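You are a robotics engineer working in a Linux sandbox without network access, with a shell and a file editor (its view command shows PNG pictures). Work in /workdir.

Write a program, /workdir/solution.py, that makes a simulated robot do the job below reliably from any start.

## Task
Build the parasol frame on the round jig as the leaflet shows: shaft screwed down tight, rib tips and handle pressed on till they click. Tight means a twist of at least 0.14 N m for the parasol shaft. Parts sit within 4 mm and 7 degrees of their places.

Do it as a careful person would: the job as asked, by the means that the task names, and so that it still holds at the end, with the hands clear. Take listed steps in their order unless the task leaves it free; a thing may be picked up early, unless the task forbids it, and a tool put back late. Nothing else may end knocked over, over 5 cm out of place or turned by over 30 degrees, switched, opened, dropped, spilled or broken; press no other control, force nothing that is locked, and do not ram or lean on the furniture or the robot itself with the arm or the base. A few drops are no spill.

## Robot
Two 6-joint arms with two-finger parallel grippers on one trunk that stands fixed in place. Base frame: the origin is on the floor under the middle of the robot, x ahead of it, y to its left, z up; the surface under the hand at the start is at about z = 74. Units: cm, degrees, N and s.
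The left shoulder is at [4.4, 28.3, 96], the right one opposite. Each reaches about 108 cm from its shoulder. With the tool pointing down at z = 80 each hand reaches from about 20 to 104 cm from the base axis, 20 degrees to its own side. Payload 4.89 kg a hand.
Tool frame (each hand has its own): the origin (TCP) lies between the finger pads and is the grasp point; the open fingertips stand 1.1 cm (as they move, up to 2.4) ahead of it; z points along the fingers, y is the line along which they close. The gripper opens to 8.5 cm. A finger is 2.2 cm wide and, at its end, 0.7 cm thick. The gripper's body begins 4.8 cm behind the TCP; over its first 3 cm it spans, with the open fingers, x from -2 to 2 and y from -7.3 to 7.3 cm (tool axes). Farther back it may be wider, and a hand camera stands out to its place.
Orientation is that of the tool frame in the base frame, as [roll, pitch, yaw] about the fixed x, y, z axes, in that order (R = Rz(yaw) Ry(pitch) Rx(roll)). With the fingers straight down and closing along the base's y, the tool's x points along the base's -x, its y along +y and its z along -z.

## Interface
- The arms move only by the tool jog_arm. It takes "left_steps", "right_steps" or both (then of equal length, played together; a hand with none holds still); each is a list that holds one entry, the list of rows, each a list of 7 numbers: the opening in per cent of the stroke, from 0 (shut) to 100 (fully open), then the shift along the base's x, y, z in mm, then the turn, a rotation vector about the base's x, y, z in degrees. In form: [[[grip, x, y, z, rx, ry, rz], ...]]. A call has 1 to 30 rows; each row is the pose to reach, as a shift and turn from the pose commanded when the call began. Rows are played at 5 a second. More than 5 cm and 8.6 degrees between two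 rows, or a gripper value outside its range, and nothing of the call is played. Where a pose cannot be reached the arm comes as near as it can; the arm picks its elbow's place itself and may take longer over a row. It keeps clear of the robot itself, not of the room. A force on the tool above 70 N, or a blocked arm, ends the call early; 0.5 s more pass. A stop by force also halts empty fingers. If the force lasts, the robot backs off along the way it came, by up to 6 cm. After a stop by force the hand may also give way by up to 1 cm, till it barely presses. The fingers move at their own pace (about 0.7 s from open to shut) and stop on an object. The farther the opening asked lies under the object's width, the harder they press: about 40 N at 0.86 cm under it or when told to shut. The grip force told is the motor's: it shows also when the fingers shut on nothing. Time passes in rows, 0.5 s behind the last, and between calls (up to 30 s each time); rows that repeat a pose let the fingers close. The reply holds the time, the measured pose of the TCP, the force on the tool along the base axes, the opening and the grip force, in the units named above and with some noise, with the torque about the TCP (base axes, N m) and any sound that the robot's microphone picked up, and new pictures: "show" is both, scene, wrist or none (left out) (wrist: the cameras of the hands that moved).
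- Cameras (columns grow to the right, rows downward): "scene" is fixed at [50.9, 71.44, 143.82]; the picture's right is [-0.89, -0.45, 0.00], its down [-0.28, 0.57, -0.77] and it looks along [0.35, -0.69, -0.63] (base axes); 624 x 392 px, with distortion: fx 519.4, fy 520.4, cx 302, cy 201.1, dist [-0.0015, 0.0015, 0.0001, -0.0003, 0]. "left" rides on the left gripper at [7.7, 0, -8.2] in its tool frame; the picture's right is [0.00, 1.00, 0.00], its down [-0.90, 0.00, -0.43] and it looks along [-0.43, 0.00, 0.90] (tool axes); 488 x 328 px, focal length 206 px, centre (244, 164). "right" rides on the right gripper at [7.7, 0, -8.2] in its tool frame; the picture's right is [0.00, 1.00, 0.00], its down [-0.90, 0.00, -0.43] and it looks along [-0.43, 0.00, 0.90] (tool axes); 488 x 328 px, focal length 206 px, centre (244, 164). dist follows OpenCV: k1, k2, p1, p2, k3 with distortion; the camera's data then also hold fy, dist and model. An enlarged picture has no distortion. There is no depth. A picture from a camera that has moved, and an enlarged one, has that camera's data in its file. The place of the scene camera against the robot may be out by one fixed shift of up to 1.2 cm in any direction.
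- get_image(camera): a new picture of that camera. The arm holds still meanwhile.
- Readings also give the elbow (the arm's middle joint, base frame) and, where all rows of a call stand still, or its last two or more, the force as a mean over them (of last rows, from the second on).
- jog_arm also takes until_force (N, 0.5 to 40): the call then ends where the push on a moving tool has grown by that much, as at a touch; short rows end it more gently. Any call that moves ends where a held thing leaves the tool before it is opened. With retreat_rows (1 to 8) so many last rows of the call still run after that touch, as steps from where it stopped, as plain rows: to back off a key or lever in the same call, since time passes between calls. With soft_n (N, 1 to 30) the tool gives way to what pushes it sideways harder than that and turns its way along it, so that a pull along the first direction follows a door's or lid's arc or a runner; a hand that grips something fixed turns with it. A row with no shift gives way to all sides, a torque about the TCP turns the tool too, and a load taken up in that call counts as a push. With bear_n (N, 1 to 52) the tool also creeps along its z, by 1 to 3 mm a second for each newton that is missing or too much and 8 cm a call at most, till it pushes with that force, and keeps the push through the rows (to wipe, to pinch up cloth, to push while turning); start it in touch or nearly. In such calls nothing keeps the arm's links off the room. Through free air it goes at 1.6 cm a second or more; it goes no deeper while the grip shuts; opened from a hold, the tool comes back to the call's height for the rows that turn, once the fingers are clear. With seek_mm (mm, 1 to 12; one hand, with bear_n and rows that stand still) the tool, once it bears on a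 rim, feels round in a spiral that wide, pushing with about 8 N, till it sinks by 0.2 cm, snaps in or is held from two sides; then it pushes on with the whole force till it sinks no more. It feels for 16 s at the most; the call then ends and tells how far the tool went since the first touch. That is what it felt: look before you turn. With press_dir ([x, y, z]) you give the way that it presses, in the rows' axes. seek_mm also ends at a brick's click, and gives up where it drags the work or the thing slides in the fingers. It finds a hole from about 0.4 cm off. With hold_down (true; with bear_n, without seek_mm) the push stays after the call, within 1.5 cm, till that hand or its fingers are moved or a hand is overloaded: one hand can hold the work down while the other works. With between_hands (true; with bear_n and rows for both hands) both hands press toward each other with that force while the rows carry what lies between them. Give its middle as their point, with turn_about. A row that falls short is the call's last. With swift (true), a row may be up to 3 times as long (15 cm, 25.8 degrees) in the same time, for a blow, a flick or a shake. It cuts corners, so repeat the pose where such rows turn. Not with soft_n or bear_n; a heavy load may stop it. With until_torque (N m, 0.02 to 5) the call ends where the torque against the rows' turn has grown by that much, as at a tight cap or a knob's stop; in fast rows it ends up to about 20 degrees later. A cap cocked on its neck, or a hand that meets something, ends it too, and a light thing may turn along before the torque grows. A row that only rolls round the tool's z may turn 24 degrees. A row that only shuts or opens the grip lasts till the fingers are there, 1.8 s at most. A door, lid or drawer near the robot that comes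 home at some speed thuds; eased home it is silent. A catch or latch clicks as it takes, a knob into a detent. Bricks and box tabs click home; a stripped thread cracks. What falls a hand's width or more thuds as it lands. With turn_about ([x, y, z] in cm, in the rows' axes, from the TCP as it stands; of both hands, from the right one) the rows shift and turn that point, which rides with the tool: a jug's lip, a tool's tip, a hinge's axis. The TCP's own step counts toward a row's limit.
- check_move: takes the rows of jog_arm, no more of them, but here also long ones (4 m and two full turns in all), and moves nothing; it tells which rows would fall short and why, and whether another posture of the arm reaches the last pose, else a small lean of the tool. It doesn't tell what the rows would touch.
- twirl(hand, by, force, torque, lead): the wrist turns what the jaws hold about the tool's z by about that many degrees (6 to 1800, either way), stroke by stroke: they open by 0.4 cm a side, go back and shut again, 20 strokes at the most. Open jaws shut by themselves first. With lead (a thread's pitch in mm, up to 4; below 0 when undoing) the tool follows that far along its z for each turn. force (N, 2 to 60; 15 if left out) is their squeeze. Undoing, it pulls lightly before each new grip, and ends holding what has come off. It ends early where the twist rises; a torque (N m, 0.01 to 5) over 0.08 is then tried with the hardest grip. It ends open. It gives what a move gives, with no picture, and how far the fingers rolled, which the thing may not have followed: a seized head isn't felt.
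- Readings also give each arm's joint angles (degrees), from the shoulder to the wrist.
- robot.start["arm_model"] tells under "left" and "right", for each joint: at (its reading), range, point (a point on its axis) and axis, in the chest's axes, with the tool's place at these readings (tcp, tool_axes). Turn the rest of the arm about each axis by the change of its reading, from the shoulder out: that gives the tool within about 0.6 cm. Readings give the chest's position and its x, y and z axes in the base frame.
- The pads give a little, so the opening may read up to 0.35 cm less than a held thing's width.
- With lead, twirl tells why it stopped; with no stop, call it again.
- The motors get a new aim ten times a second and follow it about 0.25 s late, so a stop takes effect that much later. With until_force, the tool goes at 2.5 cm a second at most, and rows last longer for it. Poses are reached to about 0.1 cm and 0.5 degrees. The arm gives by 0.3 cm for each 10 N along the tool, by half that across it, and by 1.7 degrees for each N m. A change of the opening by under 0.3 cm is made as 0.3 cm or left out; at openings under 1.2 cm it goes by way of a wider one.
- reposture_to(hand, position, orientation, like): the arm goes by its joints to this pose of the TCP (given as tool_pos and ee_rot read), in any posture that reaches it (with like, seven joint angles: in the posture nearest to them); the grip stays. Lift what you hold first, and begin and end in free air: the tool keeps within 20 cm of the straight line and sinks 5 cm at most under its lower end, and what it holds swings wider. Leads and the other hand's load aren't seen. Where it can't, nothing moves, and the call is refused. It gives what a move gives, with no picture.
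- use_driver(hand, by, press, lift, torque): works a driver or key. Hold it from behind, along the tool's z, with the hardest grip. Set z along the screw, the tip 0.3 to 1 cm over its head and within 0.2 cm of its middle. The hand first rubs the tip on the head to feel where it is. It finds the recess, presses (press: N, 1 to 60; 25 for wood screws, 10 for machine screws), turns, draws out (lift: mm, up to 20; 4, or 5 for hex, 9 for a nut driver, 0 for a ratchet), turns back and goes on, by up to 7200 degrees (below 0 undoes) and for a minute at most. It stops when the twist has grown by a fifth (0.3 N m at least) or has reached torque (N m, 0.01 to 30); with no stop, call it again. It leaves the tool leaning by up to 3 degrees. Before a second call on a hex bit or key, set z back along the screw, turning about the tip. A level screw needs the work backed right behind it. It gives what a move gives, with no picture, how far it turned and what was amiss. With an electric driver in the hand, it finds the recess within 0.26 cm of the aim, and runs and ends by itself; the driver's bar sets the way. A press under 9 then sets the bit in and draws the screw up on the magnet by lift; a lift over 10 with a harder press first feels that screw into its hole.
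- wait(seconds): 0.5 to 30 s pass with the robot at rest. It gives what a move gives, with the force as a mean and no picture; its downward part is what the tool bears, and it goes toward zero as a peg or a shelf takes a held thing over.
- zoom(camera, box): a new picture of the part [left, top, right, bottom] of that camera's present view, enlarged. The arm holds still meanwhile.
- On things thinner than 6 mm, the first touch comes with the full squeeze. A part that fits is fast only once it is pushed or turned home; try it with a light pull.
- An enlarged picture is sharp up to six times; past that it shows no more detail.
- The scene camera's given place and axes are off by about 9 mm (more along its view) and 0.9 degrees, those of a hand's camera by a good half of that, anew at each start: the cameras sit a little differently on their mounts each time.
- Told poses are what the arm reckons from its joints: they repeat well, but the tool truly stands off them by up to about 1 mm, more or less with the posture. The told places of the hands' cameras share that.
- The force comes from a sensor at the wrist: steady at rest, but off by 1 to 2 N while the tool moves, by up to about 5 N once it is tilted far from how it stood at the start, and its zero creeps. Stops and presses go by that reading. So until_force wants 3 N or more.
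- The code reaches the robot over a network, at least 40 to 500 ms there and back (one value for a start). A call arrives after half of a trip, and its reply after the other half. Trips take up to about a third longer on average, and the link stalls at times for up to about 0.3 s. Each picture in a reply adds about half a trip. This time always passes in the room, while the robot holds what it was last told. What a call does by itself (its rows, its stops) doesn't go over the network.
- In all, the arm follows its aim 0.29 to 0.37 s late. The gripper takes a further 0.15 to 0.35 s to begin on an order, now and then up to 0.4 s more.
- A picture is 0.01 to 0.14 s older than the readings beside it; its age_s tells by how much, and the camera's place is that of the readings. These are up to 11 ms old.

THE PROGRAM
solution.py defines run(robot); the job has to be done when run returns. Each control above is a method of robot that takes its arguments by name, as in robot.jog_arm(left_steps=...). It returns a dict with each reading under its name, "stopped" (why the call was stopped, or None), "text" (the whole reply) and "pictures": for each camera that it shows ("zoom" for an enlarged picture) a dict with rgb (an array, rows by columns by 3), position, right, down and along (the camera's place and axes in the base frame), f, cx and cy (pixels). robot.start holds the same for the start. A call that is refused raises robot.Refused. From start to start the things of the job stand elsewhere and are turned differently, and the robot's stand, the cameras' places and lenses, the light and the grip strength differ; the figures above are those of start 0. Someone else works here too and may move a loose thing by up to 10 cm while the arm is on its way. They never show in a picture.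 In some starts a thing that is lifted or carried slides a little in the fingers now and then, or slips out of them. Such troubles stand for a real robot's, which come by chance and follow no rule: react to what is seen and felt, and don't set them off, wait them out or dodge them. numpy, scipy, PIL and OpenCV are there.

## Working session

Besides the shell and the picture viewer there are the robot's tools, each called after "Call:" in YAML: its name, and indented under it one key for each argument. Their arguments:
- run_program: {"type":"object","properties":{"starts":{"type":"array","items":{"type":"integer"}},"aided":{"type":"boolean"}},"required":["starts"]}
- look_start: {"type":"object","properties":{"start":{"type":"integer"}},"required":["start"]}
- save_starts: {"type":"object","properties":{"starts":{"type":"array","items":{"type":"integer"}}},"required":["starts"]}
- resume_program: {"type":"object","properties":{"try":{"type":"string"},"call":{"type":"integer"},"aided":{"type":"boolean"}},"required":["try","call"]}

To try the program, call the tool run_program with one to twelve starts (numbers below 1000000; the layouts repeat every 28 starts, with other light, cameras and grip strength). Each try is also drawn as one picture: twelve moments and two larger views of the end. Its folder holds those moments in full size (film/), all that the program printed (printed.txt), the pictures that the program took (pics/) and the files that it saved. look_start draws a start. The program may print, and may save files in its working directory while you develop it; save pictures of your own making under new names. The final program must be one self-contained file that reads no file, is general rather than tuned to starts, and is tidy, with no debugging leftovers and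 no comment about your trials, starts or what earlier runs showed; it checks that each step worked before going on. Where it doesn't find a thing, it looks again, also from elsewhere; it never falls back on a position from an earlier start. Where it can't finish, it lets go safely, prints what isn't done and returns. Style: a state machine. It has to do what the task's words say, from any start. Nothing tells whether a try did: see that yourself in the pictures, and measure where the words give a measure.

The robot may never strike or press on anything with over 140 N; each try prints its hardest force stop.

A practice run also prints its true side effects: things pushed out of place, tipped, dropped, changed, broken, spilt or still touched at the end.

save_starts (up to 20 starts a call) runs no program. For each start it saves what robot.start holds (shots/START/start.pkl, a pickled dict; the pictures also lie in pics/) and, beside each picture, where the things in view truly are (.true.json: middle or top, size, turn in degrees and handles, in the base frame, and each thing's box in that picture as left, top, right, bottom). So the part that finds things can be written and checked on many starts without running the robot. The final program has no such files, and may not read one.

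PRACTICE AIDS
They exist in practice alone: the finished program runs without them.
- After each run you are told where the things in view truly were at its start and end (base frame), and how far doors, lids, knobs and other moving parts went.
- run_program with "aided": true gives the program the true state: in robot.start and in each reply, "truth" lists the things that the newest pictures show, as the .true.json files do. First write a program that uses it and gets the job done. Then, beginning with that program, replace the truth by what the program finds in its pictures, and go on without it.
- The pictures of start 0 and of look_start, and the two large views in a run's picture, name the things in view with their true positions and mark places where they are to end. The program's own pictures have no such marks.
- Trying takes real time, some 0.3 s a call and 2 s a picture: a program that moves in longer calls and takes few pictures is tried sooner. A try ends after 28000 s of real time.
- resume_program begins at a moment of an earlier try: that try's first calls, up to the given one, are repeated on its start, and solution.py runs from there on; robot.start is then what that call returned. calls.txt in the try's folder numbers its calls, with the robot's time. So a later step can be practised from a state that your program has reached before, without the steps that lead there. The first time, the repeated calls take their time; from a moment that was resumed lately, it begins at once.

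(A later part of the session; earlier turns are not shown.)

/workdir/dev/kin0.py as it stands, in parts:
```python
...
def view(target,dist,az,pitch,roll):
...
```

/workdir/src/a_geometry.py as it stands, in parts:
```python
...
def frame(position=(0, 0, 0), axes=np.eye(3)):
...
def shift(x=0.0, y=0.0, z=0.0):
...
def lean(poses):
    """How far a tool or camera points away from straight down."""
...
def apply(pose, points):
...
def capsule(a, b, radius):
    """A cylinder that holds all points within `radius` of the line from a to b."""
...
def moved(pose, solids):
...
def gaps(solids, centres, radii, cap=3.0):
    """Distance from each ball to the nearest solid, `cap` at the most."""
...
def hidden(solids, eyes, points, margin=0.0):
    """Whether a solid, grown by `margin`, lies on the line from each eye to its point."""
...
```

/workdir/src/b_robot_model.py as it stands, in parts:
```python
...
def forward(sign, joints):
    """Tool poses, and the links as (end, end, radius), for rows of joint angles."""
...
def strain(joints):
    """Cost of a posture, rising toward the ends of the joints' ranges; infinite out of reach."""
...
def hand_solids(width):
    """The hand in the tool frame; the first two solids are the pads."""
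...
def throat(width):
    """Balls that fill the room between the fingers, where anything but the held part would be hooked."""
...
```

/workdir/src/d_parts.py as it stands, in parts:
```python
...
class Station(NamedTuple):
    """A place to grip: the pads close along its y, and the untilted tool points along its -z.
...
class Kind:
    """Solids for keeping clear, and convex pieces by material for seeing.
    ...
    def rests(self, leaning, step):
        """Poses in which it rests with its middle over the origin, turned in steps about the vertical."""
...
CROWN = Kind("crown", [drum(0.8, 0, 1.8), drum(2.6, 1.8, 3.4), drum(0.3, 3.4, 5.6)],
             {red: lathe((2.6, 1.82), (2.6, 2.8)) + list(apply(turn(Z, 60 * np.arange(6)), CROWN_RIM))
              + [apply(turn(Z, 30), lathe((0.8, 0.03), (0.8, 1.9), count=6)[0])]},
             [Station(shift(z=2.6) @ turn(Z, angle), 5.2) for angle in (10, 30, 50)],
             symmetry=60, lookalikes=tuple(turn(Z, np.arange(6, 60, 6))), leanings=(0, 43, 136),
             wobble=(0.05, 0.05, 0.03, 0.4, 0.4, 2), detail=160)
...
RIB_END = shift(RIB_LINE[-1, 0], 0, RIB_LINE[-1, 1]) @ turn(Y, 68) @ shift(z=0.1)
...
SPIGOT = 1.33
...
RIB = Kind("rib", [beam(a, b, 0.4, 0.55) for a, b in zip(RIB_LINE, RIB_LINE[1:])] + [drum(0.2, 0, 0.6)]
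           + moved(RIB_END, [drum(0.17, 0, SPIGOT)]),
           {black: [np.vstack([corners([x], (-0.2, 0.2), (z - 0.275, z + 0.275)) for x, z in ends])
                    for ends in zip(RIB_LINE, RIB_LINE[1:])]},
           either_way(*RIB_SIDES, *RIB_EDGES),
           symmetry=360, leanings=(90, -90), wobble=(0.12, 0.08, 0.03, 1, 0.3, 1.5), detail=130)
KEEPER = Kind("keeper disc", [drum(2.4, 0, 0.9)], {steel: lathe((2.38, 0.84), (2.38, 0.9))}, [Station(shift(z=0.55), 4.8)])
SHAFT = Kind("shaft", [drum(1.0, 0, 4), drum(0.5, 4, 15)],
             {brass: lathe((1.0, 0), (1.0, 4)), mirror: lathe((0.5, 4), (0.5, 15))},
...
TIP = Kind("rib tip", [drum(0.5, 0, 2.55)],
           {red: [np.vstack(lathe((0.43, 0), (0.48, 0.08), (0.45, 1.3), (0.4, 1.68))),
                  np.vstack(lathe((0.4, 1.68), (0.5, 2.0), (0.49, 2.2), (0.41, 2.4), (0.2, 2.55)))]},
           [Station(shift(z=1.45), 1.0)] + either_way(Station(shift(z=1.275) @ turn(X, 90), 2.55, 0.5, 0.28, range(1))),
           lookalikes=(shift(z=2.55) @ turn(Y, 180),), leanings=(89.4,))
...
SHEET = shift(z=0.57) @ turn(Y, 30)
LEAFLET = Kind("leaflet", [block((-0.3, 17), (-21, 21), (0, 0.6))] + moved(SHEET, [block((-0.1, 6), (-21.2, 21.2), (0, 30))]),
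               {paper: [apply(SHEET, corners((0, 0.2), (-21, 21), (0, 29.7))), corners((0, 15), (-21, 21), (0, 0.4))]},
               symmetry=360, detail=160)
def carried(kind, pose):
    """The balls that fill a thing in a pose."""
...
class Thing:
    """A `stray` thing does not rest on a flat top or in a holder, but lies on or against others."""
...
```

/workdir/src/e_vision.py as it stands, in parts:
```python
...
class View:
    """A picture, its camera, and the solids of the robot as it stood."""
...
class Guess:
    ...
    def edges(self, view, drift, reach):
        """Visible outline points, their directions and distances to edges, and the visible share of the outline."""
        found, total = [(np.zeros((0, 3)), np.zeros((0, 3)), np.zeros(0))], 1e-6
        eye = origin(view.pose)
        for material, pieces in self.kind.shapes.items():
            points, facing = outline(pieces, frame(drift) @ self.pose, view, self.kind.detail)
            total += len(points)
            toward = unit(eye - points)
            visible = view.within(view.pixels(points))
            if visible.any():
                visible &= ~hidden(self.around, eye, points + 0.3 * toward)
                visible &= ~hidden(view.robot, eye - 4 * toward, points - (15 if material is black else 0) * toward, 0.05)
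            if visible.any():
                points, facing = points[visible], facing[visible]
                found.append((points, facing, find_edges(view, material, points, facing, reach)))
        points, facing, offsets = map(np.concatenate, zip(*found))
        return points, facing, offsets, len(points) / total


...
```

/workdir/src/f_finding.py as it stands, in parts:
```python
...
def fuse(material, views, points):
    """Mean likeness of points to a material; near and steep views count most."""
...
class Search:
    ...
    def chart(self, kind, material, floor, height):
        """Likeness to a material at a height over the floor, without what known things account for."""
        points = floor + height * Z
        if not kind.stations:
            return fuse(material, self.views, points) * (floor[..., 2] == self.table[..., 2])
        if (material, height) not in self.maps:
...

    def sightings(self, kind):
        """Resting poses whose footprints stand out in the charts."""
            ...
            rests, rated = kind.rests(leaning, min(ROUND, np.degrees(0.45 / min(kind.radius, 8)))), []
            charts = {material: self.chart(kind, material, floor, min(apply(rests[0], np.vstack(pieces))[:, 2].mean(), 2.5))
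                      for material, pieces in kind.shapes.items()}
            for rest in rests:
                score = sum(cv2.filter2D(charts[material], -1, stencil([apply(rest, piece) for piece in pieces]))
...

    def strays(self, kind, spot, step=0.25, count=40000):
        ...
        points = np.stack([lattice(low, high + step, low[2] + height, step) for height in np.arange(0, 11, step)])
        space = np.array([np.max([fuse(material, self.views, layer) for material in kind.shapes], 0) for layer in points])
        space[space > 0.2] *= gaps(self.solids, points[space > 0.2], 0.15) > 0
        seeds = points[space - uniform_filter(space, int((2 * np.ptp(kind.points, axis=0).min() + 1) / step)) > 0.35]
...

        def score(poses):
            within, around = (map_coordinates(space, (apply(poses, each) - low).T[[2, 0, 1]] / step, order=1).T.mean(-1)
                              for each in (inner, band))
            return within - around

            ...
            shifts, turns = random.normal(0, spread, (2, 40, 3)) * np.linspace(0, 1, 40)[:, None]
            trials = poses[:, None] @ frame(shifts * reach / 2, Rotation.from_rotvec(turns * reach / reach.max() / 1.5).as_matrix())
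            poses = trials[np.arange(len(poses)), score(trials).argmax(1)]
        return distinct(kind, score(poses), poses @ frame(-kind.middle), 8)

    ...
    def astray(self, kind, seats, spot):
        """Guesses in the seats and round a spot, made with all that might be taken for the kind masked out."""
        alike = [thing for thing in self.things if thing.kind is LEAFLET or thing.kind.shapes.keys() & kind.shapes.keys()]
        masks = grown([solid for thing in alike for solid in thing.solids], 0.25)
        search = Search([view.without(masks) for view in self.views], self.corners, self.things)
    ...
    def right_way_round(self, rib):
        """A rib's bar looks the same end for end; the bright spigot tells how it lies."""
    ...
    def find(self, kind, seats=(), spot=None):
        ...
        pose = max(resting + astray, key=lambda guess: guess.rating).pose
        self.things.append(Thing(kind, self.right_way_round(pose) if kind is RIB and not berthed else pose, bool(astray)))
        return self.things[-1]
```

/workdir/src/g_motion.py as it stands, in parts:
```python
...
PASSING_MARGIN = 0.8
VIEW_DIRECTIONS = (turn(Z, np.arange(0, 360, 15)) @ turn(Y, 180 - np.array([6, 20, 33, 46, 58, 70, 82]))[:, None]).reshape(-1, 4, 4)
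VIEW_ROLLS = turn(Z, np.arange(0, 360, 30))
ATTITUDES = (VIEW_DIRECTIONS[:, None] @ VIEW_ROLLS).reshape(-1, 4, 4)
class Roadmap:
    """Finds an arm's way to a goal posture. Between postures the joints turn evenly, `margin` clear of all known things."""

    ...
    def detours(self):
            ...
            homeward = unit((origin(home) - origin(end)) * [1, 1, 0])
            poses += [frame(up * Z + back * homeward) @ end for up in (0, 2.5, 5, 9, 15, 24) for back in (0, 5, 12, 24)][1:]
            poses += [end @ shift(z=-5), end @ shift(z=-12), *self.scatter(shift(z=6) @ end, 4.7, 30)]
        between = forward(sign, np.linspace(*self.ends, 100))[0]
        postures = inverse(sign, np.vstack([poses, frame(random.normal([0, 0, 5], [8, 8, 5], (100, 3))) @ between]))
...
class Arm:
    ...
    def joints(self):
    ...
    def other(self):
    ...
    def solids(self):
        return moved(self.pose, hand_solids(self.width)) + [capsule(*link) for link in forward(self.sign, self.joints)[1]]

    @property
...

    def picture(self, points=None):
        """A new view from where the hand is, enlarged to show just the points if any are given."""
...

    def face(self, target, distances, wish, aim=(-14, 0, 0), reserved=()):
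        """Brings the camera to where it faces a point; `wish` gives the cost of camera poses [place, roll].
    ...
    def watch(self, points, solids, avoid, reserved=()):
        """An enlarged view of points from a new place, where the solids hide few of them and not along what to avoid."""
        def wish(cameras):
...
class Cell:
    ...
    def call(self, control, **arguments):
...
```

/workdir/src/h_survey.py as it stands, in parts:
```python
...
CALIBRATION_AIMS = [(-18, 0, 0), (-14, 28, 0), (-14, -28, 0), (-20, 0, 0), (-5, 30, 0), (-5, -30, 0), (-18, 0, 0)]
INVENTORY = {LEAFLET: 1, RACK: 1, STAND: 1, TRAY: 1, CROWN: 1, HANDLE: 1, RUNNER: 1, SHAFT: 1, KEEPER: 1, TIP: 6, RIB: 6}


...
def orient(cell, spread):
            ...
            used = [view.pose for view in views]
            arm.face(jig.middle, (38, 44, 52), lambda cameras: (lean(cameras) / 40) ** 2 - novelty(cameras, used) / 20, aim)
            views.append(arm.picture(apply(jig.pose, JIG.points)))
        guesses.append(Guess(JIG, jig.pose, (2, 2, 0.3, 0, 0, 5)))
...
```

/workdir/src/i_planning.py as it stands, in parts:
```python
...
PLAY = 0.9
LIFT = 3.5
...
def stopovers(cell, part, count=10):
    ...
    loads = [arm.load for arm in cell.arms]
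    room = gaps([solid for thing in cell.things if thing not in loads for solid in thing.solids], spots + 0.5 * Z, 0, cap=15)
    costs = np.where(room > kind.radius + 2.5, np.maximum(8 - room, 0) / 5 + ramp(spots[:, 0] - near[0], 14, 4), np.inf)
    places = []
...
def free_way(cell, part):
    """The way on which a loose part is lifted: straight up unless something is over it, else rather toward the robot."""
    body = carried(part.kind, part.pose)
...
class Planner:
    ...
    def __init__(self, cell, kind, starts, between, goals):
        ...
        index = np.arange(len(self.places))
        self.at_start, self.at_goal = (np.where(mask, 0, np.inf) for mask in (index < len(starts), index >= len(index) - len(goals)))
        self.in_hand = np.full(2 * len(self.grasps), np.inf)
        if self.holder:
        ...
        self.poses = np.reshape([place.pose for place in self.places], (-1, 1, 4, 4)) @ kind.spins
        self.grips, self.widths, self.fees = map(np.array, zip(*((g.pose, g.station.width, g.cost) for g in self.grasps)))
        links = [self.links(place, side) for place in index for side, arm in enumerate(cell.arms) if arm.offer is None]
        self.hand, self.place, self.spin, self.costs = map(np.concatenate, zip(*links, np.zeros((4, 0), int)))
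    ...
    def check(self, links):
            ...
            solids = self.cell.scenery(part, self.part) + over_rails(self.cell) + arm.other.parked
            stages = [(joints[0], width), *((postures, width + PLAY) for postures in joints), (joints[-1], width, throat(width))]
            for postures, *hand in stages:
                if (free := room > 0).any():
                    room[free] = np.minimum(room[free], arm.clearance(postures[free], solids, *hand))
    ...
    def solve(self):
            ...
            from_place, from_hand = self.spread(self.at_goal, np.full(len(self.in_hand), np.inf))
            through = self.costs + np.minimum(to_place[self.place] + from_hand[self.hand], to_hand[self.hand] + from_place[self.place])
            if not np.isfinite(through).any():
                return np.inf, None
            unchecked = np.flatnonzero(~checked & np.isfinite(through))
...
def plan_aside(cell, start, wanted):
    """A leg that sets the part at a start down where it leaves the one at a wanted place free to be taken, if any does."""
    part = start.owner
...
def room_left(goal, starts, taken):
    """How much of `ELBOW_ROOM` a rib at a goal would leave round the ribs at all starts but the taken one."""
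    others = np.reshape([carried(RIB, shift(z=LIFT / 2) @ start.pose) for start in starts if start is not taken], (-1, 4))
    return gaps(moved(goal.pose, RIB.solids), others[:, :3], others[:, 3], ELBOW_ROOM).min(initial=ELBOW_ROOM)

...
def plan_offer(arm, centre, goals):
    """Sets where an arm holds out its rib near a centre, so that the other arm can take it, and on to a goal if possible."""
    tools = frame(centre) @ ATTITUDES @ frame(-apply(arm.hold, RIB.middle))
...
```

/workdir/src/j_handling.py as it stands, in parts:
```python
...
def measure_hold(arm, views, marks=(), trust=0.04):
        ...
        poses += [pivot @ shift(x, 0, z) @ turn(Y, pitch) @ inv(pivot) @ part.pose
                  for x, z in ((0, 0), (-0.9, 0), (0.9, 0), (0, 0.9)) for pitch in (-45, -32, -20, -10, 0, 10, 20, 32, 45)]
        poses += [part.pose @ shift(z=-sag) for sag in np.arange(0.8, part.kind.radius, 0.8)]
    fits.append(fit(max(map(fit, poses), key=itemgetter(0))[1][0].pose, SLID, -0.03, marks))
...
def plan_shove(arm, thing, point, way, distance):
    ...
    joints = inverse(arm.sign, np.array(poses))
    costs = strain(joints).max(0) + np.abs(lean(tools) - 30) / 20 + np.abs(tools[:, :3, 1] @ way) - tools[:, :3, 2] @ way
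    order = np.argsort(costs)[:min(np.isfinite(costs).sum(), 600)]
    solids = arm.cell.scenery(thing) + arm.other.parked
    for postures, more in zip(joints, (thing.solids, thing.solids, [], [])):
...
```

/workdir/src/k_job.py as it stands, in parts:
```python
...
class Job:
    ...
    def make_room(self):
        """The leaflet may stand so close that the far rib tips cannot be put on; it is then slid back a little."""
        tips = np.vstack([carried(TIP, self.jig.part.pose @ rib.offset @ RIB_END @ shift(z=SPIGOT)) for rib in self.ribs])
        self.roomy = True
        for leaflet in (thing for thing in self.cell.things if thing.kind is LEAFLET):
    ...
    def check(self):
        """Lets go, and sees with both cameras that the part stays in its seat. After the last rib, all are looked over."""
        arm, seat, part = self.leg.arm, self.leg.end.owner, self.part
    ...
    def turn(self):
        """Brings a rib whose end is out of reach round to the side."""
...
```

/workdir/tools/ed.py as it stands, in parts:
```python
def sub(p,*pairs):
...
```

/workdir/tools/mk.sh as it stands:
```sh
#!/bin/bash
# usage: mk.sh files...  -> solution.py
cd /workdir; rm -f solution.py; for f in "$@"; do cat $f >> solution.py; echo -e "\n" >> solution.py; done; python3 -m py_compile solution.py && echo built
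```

```bash
cd /workdir && tools/e <<'E'
sub('d_','''(2.38, 0.9))}, [Station(shift(z=0.55), 4.8)])''','''(2.38, 0.9))},
              [Station(shift(z=0.55), 4.8)])''',
'''LEAFLET = Kind("leaflet", [block''','''LEAFLET = Kind("leaflet",
               [block''')
sub('e_','''                visible &= ~hidden(view.robot, eye - 4 * toward, points - (15 if material is black else 0) * toward, 0.05)
''','''                beyond = 15 if material is black else 0
                visible &= ~hidden(view.robot, eye - 4 * toward, points - beyond * toward, 0.05)
''')
sub('f_','''            charts = {material: self.chart(kind, material, floor, min(apply(rests[0], np.vstack(pieces))[:, 2].mean(), 2.5))
                      for material, pieces in kind.shapes.items()}
''','''            charts = {material: self.chart(kind, material, floor, apply(rests[0], np.vstack(pieces))[:, 2].mean())
                      for material, pieces in kind.shapes.items()}
''','''        points = floor + height * Z
''','''        height = min(height, 2.5)
        points = floor + height * Z
''','''        space = np.array([np.max([fuse(material, self.views, layer) for material in kind.shapes], 0) for layer in points])
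''','''        space = np.max([[fuse(material, self.views, layer) for layer in points] for material in kind.shapes], 0)
''','''            trials = poses[:, None] @ frame(shifts * reach / 2, Rotation.from_rotvec(turns * reach / reach.max() / 1.5).as_matrix())
''','''            turns = Rotation.from_rotvec(turns * reach / reach.max() / 1.5).as_matrix()
            trials = poses[:, None] @ frame(shifts * reach / 2, turns)
''','''        alike = [thing for thing in self.things if thing.kind is LEAFLET or thing''','''        alike = [thing for thing in self.things
                 if thing.kind is LEAFLET or thing''',
'''        self.things.append(Thing(kind, self.right_way_round(pose) if kind is RIB and not berthed else pose, bool(astray)))
''','''        if kind is RIB and not berthed:
            pose = self.right_way_round(pose)
        self.things.append(Thing(kind, pose, bool(astray)))
''','''            within, around = (map''','''            inside, around = (map''','''            return within - around''','''            return inside - around''')
sub('g_','''VIEW_DIRECTIONS = (turn(Z, np.arange(0, 360, 15)) @ turn(Y, 180 - np.array([6, 20, 33, 46, 58, 70, 82]))[:, None]).reshape(-1, 4, 4)
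''','''VIEW_LEANS = np.array([6, 20, 33, 46, 58, 70, 82])
VIEW_DIRECTIONS = (turn(Z, np.arange(0, 360, 15)) @ turn(Y, 180 - VIEW_LEANS)[:, None]).reshape(-1, 4, 4)
''','''"""Finds an arm's way to a goal posture. Between postures the joints turn evenly, `margin` clear of all known things."""''',
'''"""Finds an arm's way to a goal posture, `margin` clear of all things. Between postures the joints turn evenly."""''',
'''            poses += [frame(up * Z + back * homeward) @ end for up in (0, 2.5, 5, 9, 15, 24) for back in (0, 5, 12, 24)][1:]
''','''            poses += [frame(up * Z + back * homeward) @ end
                      for up in (0, 2.5, 5, 9, 15, 24) for back in (0, 5, 12, 24) if up or back]
''','''        return moved(self.pose, hand_solids(self.width)) + [capsule(*link) for link in forward(self.sign, self.joints)[1]]
''','''        links = forward(self.sign, self.joints)[1]
        return moved(self.pose, hand_solids(self.width)) + [capsule(*link) for link in links]
''',('''    def picture(self, points=None):''','''    def face('''),'''    def box_round(self, points):
        """The part of the hand camera's present view that shows some points."""
        first = self.first_view
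        size = np.array(first.raw.shape[1::-1])
        pixels = np.clip(first.pixels(apply(first.told @ inv(self.pose @ self.camera), points)), 0, size)
        half = size / 2 * np.clip(((np.ptp(pixels, axis=0) * 1.2 + 24) / size).max(), 1 / 6, 1)
        middle = np.clip((pixels.min(0) + pixels.max(0)) / 2, half, size - half)
        return np.rint([*(middle - half), *(middle + half)]).astype(int).tolist()

    def picture(self, points=None):
        """A new view from where the hand is, enlarged to show just the points if any are given."""
        if points is None:
            picture = self.cell.call("get_image", camera=self.side)["pictures"][self.side]
        else:
            picture = self.cell.call("zoom", camera=self.side, box=self.box_round(points))["pictures"]["zoom"]
        return View(picture, self.lens, self.solids + self.other.solids)

''','''"""An enlarged view of points from a new place, where the solids hide few of them and not along what to avoid."""''',
'''"""An enlarged view of points from a new place: few are hidden by the solids, none seen along `avoid`."""''')
sub('h_','''TRAY: 1, CROWN: 1,''','''TRAY: 1,
             CROWN: 1,''','''            arm.face(jig.middle, (38, 44, 52), lambda''','''            arm.face(jig.middle, (38, 44, 52),
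                     lambda''')
sub('i_','''    room = gaps([solid for thing in cell.things if thing not in loads for solid in thing.solids], spots + 0.5 * Z, 0, cap=15)
''','''    solids = [solid for thing in cell.things if thing not in loads for solid in thing.solids]
    room = gaps(solids, spots + 0.5 * Z, 0, cap=15)
''','''"""The way on which a loose part is lifted: straight up unless something is over it, else rather toward the robot."""''',
'''"""How a loose part is lifted: straight up unless something is over it, else rather toward the robot."""''',
'''        self.at_start, self.at_goal = (np.where(mask, 0, np.inf) for mask in (index < len(starts), index >= len(index) - len(goals)))
''','''        self.at_start = np.where(index < len(starts), 0, np.inf)
        self.at_goal = np.where(index >= len(starts + between), 0, np.inf)
''','''        self.grips, self.widths, self.fees = map(np.array, zip(*((g.pose, g.station.width, g.cost) for g in self.grasps)))
''','''        self.grips = np.array([grasp.pose for grasp in self.grasps])
        self.widths, self.fees = np.transpose([(grasp.station.width, grasp.cost) for grasp in self.grasps])
''','''            stages = [(joints[0], width), *((postures, width + PLAY) for postures in joints), (joints[-1], width, throat(width))]
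            for postures, *hand in stages:
''','''            opened = [(postures, width + PLAY) for postures in joints]
            for postures, *hand in [(joints[0], width), *opened, (joints[-1], width, throat(width))]:
''','''from_hand[self.hand], to_hand[self.hand] + from_place[self.place])
''','''from_hand[self.hand],
                                              to_hand[self.hand] + from_place[self.place])
''','''"""A leg that sets the part at a start down where it leaves the one at a wanted place free to be taken, if any does."""''',
'''"""A leg that sets the part at a start down where it leaves the one at a wanted place free, if any does."""''',
'''    others = np.reshape([carried(RIB, shift(z=LIFT / 2) @ start.pose) for start in starts if start is not taken], (-1, 4))
''','''    lifted = [shift(z=LIFT / 2) @ start.pose for start in starts if start is not taken]
    others = np.reshape([carried(RIB, pose) for pose in lifted], (-1, 4))
''','''"""Sets where an arm holds out its rib near a centre, so that the other arm can take it, and on to a goal if possible."""''',
'''"""Sets where an arm holds out its rib near a centre for the other arm to take, if possible on to a goal."""''')
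sub('j_','''                  for x, z in ((0, 0), (-0.9, 0), (0.9, 0), (0, 0.9)) for pitch in''','''                  for x, z in ((0, 0), (-0.9, 0), (0.9, 0), (0, 0.9))
                  for pitch in''','''    costs = strain(joints).max(0) + np.abs(lean(tools) - 30) / 20 + np.abs(tools[:, :3, 1] @ way) - tools[:, :3, 2] @ way
''','''    costs = strain(joints).max(0) + np.abs(lean(tools) - 30) / 20
    costs += np.abs(tools[:, :3, 1] @ way) - tools[:, :3, 2] @ way
''')
sub('k_','''        tips = np.vstack([carried(TIP, self.jig.part.pose @ rib.offset @ RIB_END @ shift(z=SPIGOT)) for rib in self.ribs])
''','''        ends = [self.jig.part.pose @ rib.offset @ RIB_END @ shift(z=SPIGOT) for rib in self.ribs]
        tips = np.vstack([carried(TIP, end) for end in ends])
''','''"""Lets go, and sees with both cameras that the part stays in its seat. After the last rib, all are looked over."""''',
'''"""Lets go and sees that the part stays in its seat. After the last rib, all are looked over."""''')
E
cat tools/ed.py; tools/mk.sh src/*.py; awk 'length>120 {print substr(FILENAME,5,1)":"FNR": "$0}' src/*.py; grep -n "def face" -B4 src/g_motion.py; cat src/b_robot_model.py src/c_colours.py src/e_vision.py
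```

```text
def sub(p,*pairs):
    import glob
    p=glob.glob('/workdir/src/'+p+'*')[0] if not p.startswith('/') else p; s=open(p).read()
    for a,b in zip(pairs[::2],pairs[1::2]):
        if isinstance(a,tuple):
            assert s.count(a[0])==1,(a[0],s.count(a[0])); i=s.index(a[0]); j=s.index(a[1],i+1) if a[1] else len(s); s=s[:i]+b+s[j:]
        else:
            assert s.count(a)==1,(a,s.count(a)); s=s.replace(a,b)
    open(p,'w').write(s)
built
290-        else:
291-            picture = self.cell.call("zoom", camera=self.side, box=self.box_round(points))["pictures"]["zoom"]
292-        return View(picture, self.lens, self.solids + self.other.solids)
293-
294:    def face(self, target, distances, wish, aim=(-14, 0, 0), reserved=()):
# ---------------------------------------------------------------- model of the arms

UPPER_ARM, FOREARM, WRIST_SIDE, WRIST_AHEAD, HAND_LENGTH = 42.5, 39.2, 13.4, 10.0, 24.2
JOINT_LOW = np.array([-100, -50, 7, -62, 14, -171.0])
JOINT_HIGH = np.array([100, 108, 150, 268, 166, 171.0])
JOINT_LEVER = np.array([1.4, 1.4, 0.8, 0.45, 0.42, 0.2])
STROKE = 8.5
DOWN = frame(axes=np.diag([-1.0, 1, -1]))


def shoulder(sign):
    """Where the first two joints meet; `sign` is +1 for the right arm and -1 for the left."""
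    return np.array([6.0, -42.0 * sign, 96.0])


def forward(sign, joints):
    """Tool poses, and the links as (end, end, radius), for rows of joint angles."""
    q = np.moveaxis(np.radians(joints), -1, 0)[..., None]
    outward = X * np.cos(q[0]) + Y * np.sin(sign * q[0])
    inward = sign * np.cross(Z, outward)

    def leaning(angle):
        return outward * np.sin(angle) + Z * np.cos(angle)

    pitch = q[1] + q[2] - q[3] + np.pi / 2
    ahead = leaning(pitch)
    z = leaning(pitch + np.pi / 2) * np.sin(q[4]) + inward * np.cos(q[4])
    x = -ahead * np.cos(q[5]) - np.cross(z, ahead) * np.sin(sign * q[5])
    elbow = shoulder(sign) + UPPER_ARM * leaning(q[1])
    wrist = elbow + FOREARM * leaning(q[1] + q[2])
    knuckle = wrist + WRIST_SIDE * inward
    pose = frame(knuckle + WRIST_AHEAD * ahead + HAND_LENGTH * z, np.stack([x, np.cross(z, x), z], -1))
    return pose, [(shoulder(sign) + 13.8 * inward, elbow + 13.8 * inward, 7.0), (elbow, elbow + 14 * inward, 7.5),
                  (elbow, wrist, 5.2), (wrist - 2 * inward, knuckle, 5.0),
                  (knuckle - 2.2 * ahead, knuckle + WRIST_AHEAD * ahead, 4.8)]


def inverse(sign, poses):
    """Joint angles with the elbow up for tool poses; NaN where a pose is out of reach."""
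    x, z = poses[..., :3, 0], poses[..., :3, 2]
    flange = origin(poses) - HAND_LENGTH * z - shoulder(sign)
    with np.errstate(invalid="ignore", divide="ignore"):
        pan = np.arctan2(flange[..., 1], flange[..., 0]) - sign * np.arcsin(WRIST_SIDE / norm(flange[..., :2], axis=-1))
        outward = np.stack([np.cos(pan), np.sin(pan), 0 * pan], -1)
        across = np.cross(Z, outward)
        ahead = unit(np.cross(z, across))
        wrist = flange - WRIST_AHEAD * ahead
        far, up = (wrist * outward).sum(-1), wrist[..., 2]
        bend = np.arccos((far ** 2 + up ** 2 - UPPER_ARM ** 2 - FOREARM ** 2) / (2 * UPPER_ARM * FOREARM))
        lift = np.arctan2(far, up) - np.arctan2(FOREARM * np.sin(bend), UPPER_ARM + FOREARM * np.cos(bend))
        pitch = lift + bend + np.pi / 2 - np.arctan2((ahead * outward).sum(-1), ahead[..., 2])
        tilt = np.arccos(sign * (z * across).sum(-1))
        roll = sign * np.arctan2(-(x * np.cross(z, ahead)).sum(-1), -(x * ahead).sum(-1))
        joints = np.degrees(np.stack([sign * pan, lift, bend, pitch, tilt, roll], -1))
        allowed = ((joints > JOINT_LOW) & (joints < JOINT_HIGH)).all(-1, keepdims=True)
    return np.where(allowed, joints, np.nan)


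def strain(joints):
    """Cost of a posture, rising toward the ends of the joints' ranges; infinite out of reach."""
    room = np.minimum(joints - JOINT_LOW, JOINT_HIGH - joints)
    cost = (np.maximum(1 - room / [20, 20, 32, 25, 35, 15], 0) ** 2) @ [3, 3, 6, 3, 3, 3]
    return np.nan_to_num(cost, nan=np.inf)


def swing(first, last):
    """Roughly how far the arm's parts travel between two postures."""
    return norm((last - first) * JOINT_LEVER, axis=-1)


def fingertip(width):
    """How far the fingertips stand ahead of the TCP at an opening."""
    return np.sqrt(5.75 ** 2 - (width / 2 - 0.55) ** 2) - 3.35


def hand_solids(width):
    """The hand in the tool frame; the first two solids are the pads."""
    tip, face = fingertip(width), width / 2
    finger = [block((-1.1, 1.1), (face, face + 0.7), (tip - 3.75, tip)),
              block((-0.75, 0.75), (face + 0.4, face + 1.3), (tip - 3.75, tip - 0.6)),
              block((-1.95, 1.95), (face + 0.3, face + 3.1), (tip - 6.2, tip - 3.75)),
              block((-1.6, 1.6), (3.0, 6.3 + face / 4.25), (-9.0, -4.8))]
    body = [block((-2, 2), (-4.2, 4.2), (-10, -4.8)), drum(4.0, -31.0, -8.5), block((-5.5, -3), (-1.7, 1.7), (-12, -8)),
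            beam((3.5, -12.0), (9.6, -9.0), 3.0, 2.4)]
    return [half for solid in finger for half in (solid, *moved(turn(Z, 180), [solid]))] + body


@lru_cache(maxsize=None)
def throat(width):
    """Balls that fill the room between the fingers, where anything but the held part would be hooked."""
    return balls([block((-0.5, 0.5), (-width / 2 - 0.3, width / 2 + 0.3), (-4.8, fingertip(width) - 1))])


@lru_cache(maxsize=None)
def hand_balls(width):
    """Balls that fill the hand, with a margin round all but the fingers' ends."""
    solids = hand_solids(width)
    return np.vstack([balls(solids[:4]), balls(solids[4:]) + [0, 0, 0, 0.45]])
# ---------------------------------------------------------------- colours
# Each function tells, from 0 to 1, how well balanced (r, g, b) values fit a material.

TABLE_COLOUR = np.array([98.0, 115.0, 89.0])


def ramp(value, zero, one):
    return np.clip((value - zero) / (one - zero), 0, 1)


def red(r, g, b):
    return ramp(r / np.maximum(g, b), 1.2, 1.6) * ramp((r - g) / np.maximum(r - b, 1), 0.62, 0.8)


def blue(r, g, b):
    return ramp(b / r, 1.2, 1.6) * ramp(b / g, 1.0, 1.2)


def green(r, g, b):
    return ramp(g / r, 1.03, 1.11) * ramp(b / g, 0.91, 0.84)


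def wood(r, g, b):
    return ramp(r / g, 1.03, 1.17) * ramp(b / g, 0.92, 0.82) * ramp(b / g, 0.35, 0.5) * (1 - red(r, g, b))


def brass(r, g, b):
    return ramp(b / g, 0.55, 0.42) * ramp(r / g, 1.7, 1.45) * ramp(g, 20, 35)


def steel(r, g, b):
    return ramp(b / g, 0.82, 0.9) * ramp(np.abs(r / g - 1), 0.2, 0.12) * ramp(g, 35, 55)


def mirror(r, g, b):
    """Polished steel, seen from above. From the side it shows what is round it, and only contrast tells its edges."""
    return steel(r, g, b)


def paper(r, g, b):
    return ramp(r / g, 0.92, 0.98) * ramp(b / g, 0.8, 0.88) * ramp(g, 35, 55)


def black(r, g, b):
    return ramp(g, 105, 75) * ramp((b + 20) / (np.maximum(r, g) + 20), 0.82, 0.9) * ramp(b / r, 1.55, 1.3)


def likeness(material, colours):
    return material(*np.moveaxis(colours + 3, -1, 0))
# ---------------------------------------------------------------- matching models to pictures


@dataclass
class Lens:
    """Corrections for one hand camera: of its pose, its focal length and its colours."""
    mount: np.ndarray = field(default_factory=frame)
    scale: float = 1.0
    gain: np.ndarray = field(default_factory=lambda: np.ones(3))

    def balance(self, rgb):
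        """Sets the gain by a picture whose greenest part is the table."""
        colours = cv2.blur(rgb.astype(np.float32), (9, 9)).reshape(-1, 3)
        greenness = colours[:, 1] / (colours[:, 0] + colours[:, 2] + 30)
        self.gain = TABLE_COLOUR / np.median(colours[greenness > np.percentile(greenness, 80)], axis=0)


class View:
    """A picture, its camera, and the solids of the robot as it stood."""

    def __init__(self, picture, lens, robot):
        self.picture, self.lens, self.robot, self.raw = picture, lens, robot, picture["rgb"]
        axes = np.column_stack([picture[name] for name in ("right", "down", "along")])
        self.told = frame(picture["position"], Rotation.from_matrix(axes).as_matrix())
        self.told_focal, self.centre = picture["f"], np.array([picture["cx"], picture["cy"]]) - 0.5
        self.maps = {}

    @property
    def pose(self):
        return self.told @ self.lens.mount

    @property
    def focal(self):
        return self.told_focal * self.lens.scale

    @cached_property
    def rgb(self):
        return cv2.GaussianBlur((self.raw * self.lens.gain).astype(np.float32), (0, 0), 0.6)

    @cached_property
    def open(self):
        """Mask of the pixels that do not show the robot."""
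        mask = np.ones(self.raw.shape[:2], np.uint8)
        for solid in self.robot:
            points = vertices(solid)
            ahead = apply(inv(self.pose), points)[:, 2] > 1.5
            if ahead.mean() > 0.5:
                cv2.fillConvexPoly(mask, cv2.convexHull(self.pixels(points[ahead]).astype(np.int32)), 0)
        return mask

    def without(self, solids):
        """The same view with more solids masked out."""
        return View(self.picture, self.lens, self.robot + solids)

    def pixels(self, points):
        local = apply(inv(self.pose), points)
        return self.centre + self.focal * local[..., :2] / np.maximum(local[..., 2:], 0.5)

    def grain(self, points):
        """The size of a pixel at these points."""
        return norm(points - origin(self.pose), axis=-1) / self.focal

    def within(self, pixels):
        return ((pixels > 4) & (pixels < np.array(self.raw.shape[1::-1]) - 5)).all(-1)

    def shows(self, material, points):
        """Likeness to a material where points fall in the picture; NaN where they are out of view."""
        if material not in self.maps:
            values = np.where(self.open, likeness(material, self.rgb), np.nan)
            self.maps[material] = np.pad(values, 1, constant_values=np.nan)
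        values = self.maps[material]
        pixels = np.clip(self.pixels(points) + 1.5, 0, np.array(values.shape[::-1]) - 1).astype(int)
        return values[pixels[..., 1], pixels[..., 0]]


def outline(pieces, pose, view, count):
    """Points on the outline of convex pieces, and the unit directions in which the outline faces there."""
    pieces = [apply(pose, piece) for piece in pieces]
    hulls = []
    for piece in pieces:
        pixels = view.pixels(piece)
        order = cv2.convexHull(pixels.astype(np.float32), returnPoints=False)[:, 0]
        sides = np.roll(pixels[order], -1, 0) - pixels[order]
        hulls.append((piece[order], np.roll(piece[order], -1, 0), pixels[order], sides[:, ::-1] * [1, -1]))
    starts, ends, _, outward = map(np.concatenate, zip(*hulls))
    along = np.r_[0, np.cumsum(norm(outward, axis=1) + 1e-6)]
    samples = count * min(len(pieces), 3)
    places = np.interp((np.arange(samples) + 0.5) / samples * along[-1], along, np.arange(len(along)))
    side = places.astype(int)
    points = starts[side] + (places - side)[:, None] * (ends - starts)[side]
    outward = unit(outward[side])
    beyond = view.pixels(points) + 1.5 * outward
    free = np.all([(beyond @ normals.T > (normals * pixels).sum(1)).any(1) for _, _, pixels, normals in hulls], 0)
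    facing = unit(np.cross(points - origin(view.pose), (ends - starts)[side]))
    facing *= np.sign(((facing @ view.pose[:3, :2]) * outward).sum(1))[:, None]
    return points[free], facing[free]


def find_edges(view, material, points, facing, reach):
    """How far outward of each outline point the material ends, in cm; NaN where no such edge is within reach."""
    pixels = view.pixels(points)
    way = 100 * (view.pixels(points + 0.01 * facing) - pixels)
    step = max(0.5 / np.median(norm(way, axis=1)), reach / 30)
    count = int(np.ceil(reach / step))
    offsets = step * np.arange(-count - 9, count + 10)
    grid = (pixels[:, None] + offsets[:, None] * way[:, None]).astype(np.float32)
    colours = cv2.remap(view.rgb, grid[..., 0], grid[..., 1], cv2.INTER_LINEAR, borderMode=cv2.BORDER_REPLICATE)
    at, rows = np.arange(9, len(offsets) - 9), np.arange(len(points))
    contrast = norm(colours[:, at + 2] - colours[:, at - 2], axis=2)
    if material is mirror:
        ending = ramp(contrast, 3, 13)
    else:
        alike = likeness(material, colours)
        faint = ramp(contrast, 70, 30) if material is black else ramp(contrast, 150, 80)
        beyond = np.minimum(alike[:, at + 4], alike[:, at + 9]) * faint
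        ending = np.maximum(alike[:, at - 3], alike[:, at - 6]) * (1 - beyond)
    best = (ending * (contrast + 10) * (1 - 0.5 * np.abs(offsets[at]) / (count * step))).argmax(1)
    window = colours[rows[:, None], at[best, None] + np.arange(-6, 7)]
    inner, outer = window[:, :2].mean(1, keepdims=True), window[:, -2:].mean(1, keepdims=True)
    share = ((window - outer) * (inner - outer)).sum(2) / (((inner - outer) ** 2).sum(2) + 1e-6)
    found = offsets[at[best]] + step * (np.clip(share, -0.2, 1.2).sum(1) - 6.5)
    return np.where(ending[rows, best] > 0.4, found, np.nan)


@dataclass(eq=False)
class Guess:
    """A pose to be refined. `slack` is how far it may shift along and turn about the axes of `pivot`."""
    kind: Kind
    pose: np.ndarray
    slack: tuple
    pivot: np.ndarray = None
    around: list = field(default_factory=list)
    support: float = 0.0
    seen: float = 0.0

    def __post_init__(self):
        if self.pivot is None:
            self.pivot = frame(apply(self.pose, self.kind.middle))
        if self.kind.symmetry == ROUND:
            self.slack = self.slack * np.r_[1, 1, 1, 1 - (self.pose[:3, 2] @ self.pivot[:3, :3]) ** 2]

    @property
    def rating(self):
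        return self.support * min(self.seen, 1)

    def edges(self, view, drift, reach):
        """Visible outline points, their directions and distances to edges, and the visible share of the outline."""
        found, total = [(np.zeros((0, 3)), np.zeros((0, 3)), np.zeros(0))], 1e-6
        eye = origin(view.pose)
        for material, pieces in self.kind.shapes.items():
            points, facing = outline(pieces, frame(drift) @ self.pose, view, self.kind.detail)
            total += len(points)
            toward = unit(eye - points)
            visible = view.within(view.pixels(points))
            if visible.any():
                visible &= ~hidden(self.around, eye, points + 0.3 * toward)
                beyond = 15 if material is black else 0
                visible &= ~hidden(view.robot, eye - 4 * toward, points - beyond * toward, 0.05)
            if visible.any():
                points, facing = points[visible], facing[visible]
                found.append((points, facing, find_edges(view, material, points, facing, reach)))
        points, facing, offsets = map(np.concatenate, zip(*found))
        return points, facing, offsets, len(points) / total


def leverage(pivot, points, facing):
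    """How far outline points move outward for each cm and degree of motion in the pivot's axes."""
    return np.hstack([facing @ pivot[:3, :3], np.radians(np.cross(points - origin(pivot), facing) @ pivot[:3, :3])])


def refine(guesses, views, reach, drift=0.05, lens=None):
    """Moves the guesses till their outlines meet the edges in the views, and rates how well they do.

    Each camera may stand off its told place by about `drift`. If a lens is given, it is corrected as well.
    """
    slack = np.r_[np.ravel([guess.slack for guess in guesses]), [drift] * 3 * len(views), [0.6] * 6, 0.01] + 1e-5
    state, first_view = np.zeros(len(slack)), 6 * len(guesses)
    for span in np.geomspace(reach, min(reach, 0.15), 4 if reach > 0.3 else 2):
        blocks = []
        for (i, guess), (j, view) in itertools.product(enumerate(guesses), enumerate(views)):
            place = slice(first_view + 3 * j, first_view + 3 * j + 3)
            points, facing, offsets, seen = guess.edges(view, state[place], span)
            points, facing, found = points[offsets == offsets], facing[offsets == offsets], offsets[offsets == offsets]
            rows = np.zeros((len(found), len(slack)))
            rows[:, 6 * i:6 * i + 6], rows[:, place] = leverage(guess.pivot, points, facing), facing
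            if lens:
                rows[:, -7:-1] = -leverage(view.pose, points, facing)
                rows[:, -1] = -(facing @ view.pose[:3, 2]) * apply(inv(view.pose), points)[:, 2]
            blocks.append((rows, found, view.grain(points), np.full(len(found), seen / max(len(offsets), 1)),
                           np.full(len(found), i), [(i, seen)]))
        rows, offsets, blur, shares, owners, seen = map(np.concatenate, zip(*blocks))
        step, noise = np.zeros(len(slack)), 0.025 + 0.4 * blur
        for spread in span / np.array([2, 3, 5, 8, 12]):
            weights = 30 * shares / noise ** 2 / (1 + ((offsets - rows @ step) / np.maximum(spread, noise)) ** 2) ** 1.5
            step = np.linalg.solve(rows.T * weights @ rows + np.diag(slack ** -2.0),
                                   rows.T @ (weights * offsets) - state / slack ** 2)
        state += step
        met = shares * ramp(np.abs(offsets - rows @ step) / noise, 4, 0.5)
        for i, guess in enumerate(guesses):
            motion = guess.pivot @ twist(step[6 * i:6 * i + 6]) @ inv(guess.pivot)
            guess.pose, guess.pivot = motion @ guess.pose, motion @ guess.pivot
            guess.seen = seen[seen[:, 0] == i, 1].sum()
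            guess.support = met[owners == i].sum() / max(guess.seen, 0.12)
        if lens:
            lens.mount, lens.scale = lens.mount @ twist(step[-7:-1]), lens.scale * (1 + step[-1])
```

```bash
cd /workdir && cp -r src bak/src_11 && tools/mk.sh src/*.py dev/log.py dev/j1.py && OMP_NUM_THREADS=1 timeout 550 python3 tools/kin.py all 1 2>&1 | tail -8; df -h /workdir | tail -1; du -sh runs
```

```text
built
The parasol frame is built.
== 1 jig [82. -4.] t=967 cpu=81 rown:r2 0>0 e49 -95 | rib:l3 0>0 e57 150 | rib:l2 20>20 e38 30 | rib:l2 20>20 e38 -90 | rib:l2 20>20 e41 -30 | rib:l2 0>0 e45 -150 | rib:l2 0>0 e46 90 | disc:r0 30>30 e64 85 | haft:r1 0>0 e41 85 | nner:r0 20>20 e57 85 | ndle:r0 37>50 e84 85 |  tip:r1 1>1 e81 table |  tip:r0 1>26 e45 -30 |  tip:r1 1>1 e94 table |  tip:l0 1>37 e48 30 |  tip:r1 1>1 e81 table |  tip:r0 1>22 e58 -90 |  tip:r1 1>1 e81 table |  tip:r0 1>26 e50 90 |  tip:r1 15>1 e82 table |  tip:r0 1>22 e69 -150 |  tip:r1 15>1 e82 table |  tip:r0 1>22 e59 150
/dev/vda        252G  5.7G   76G   7% /
4.2G	runs
```

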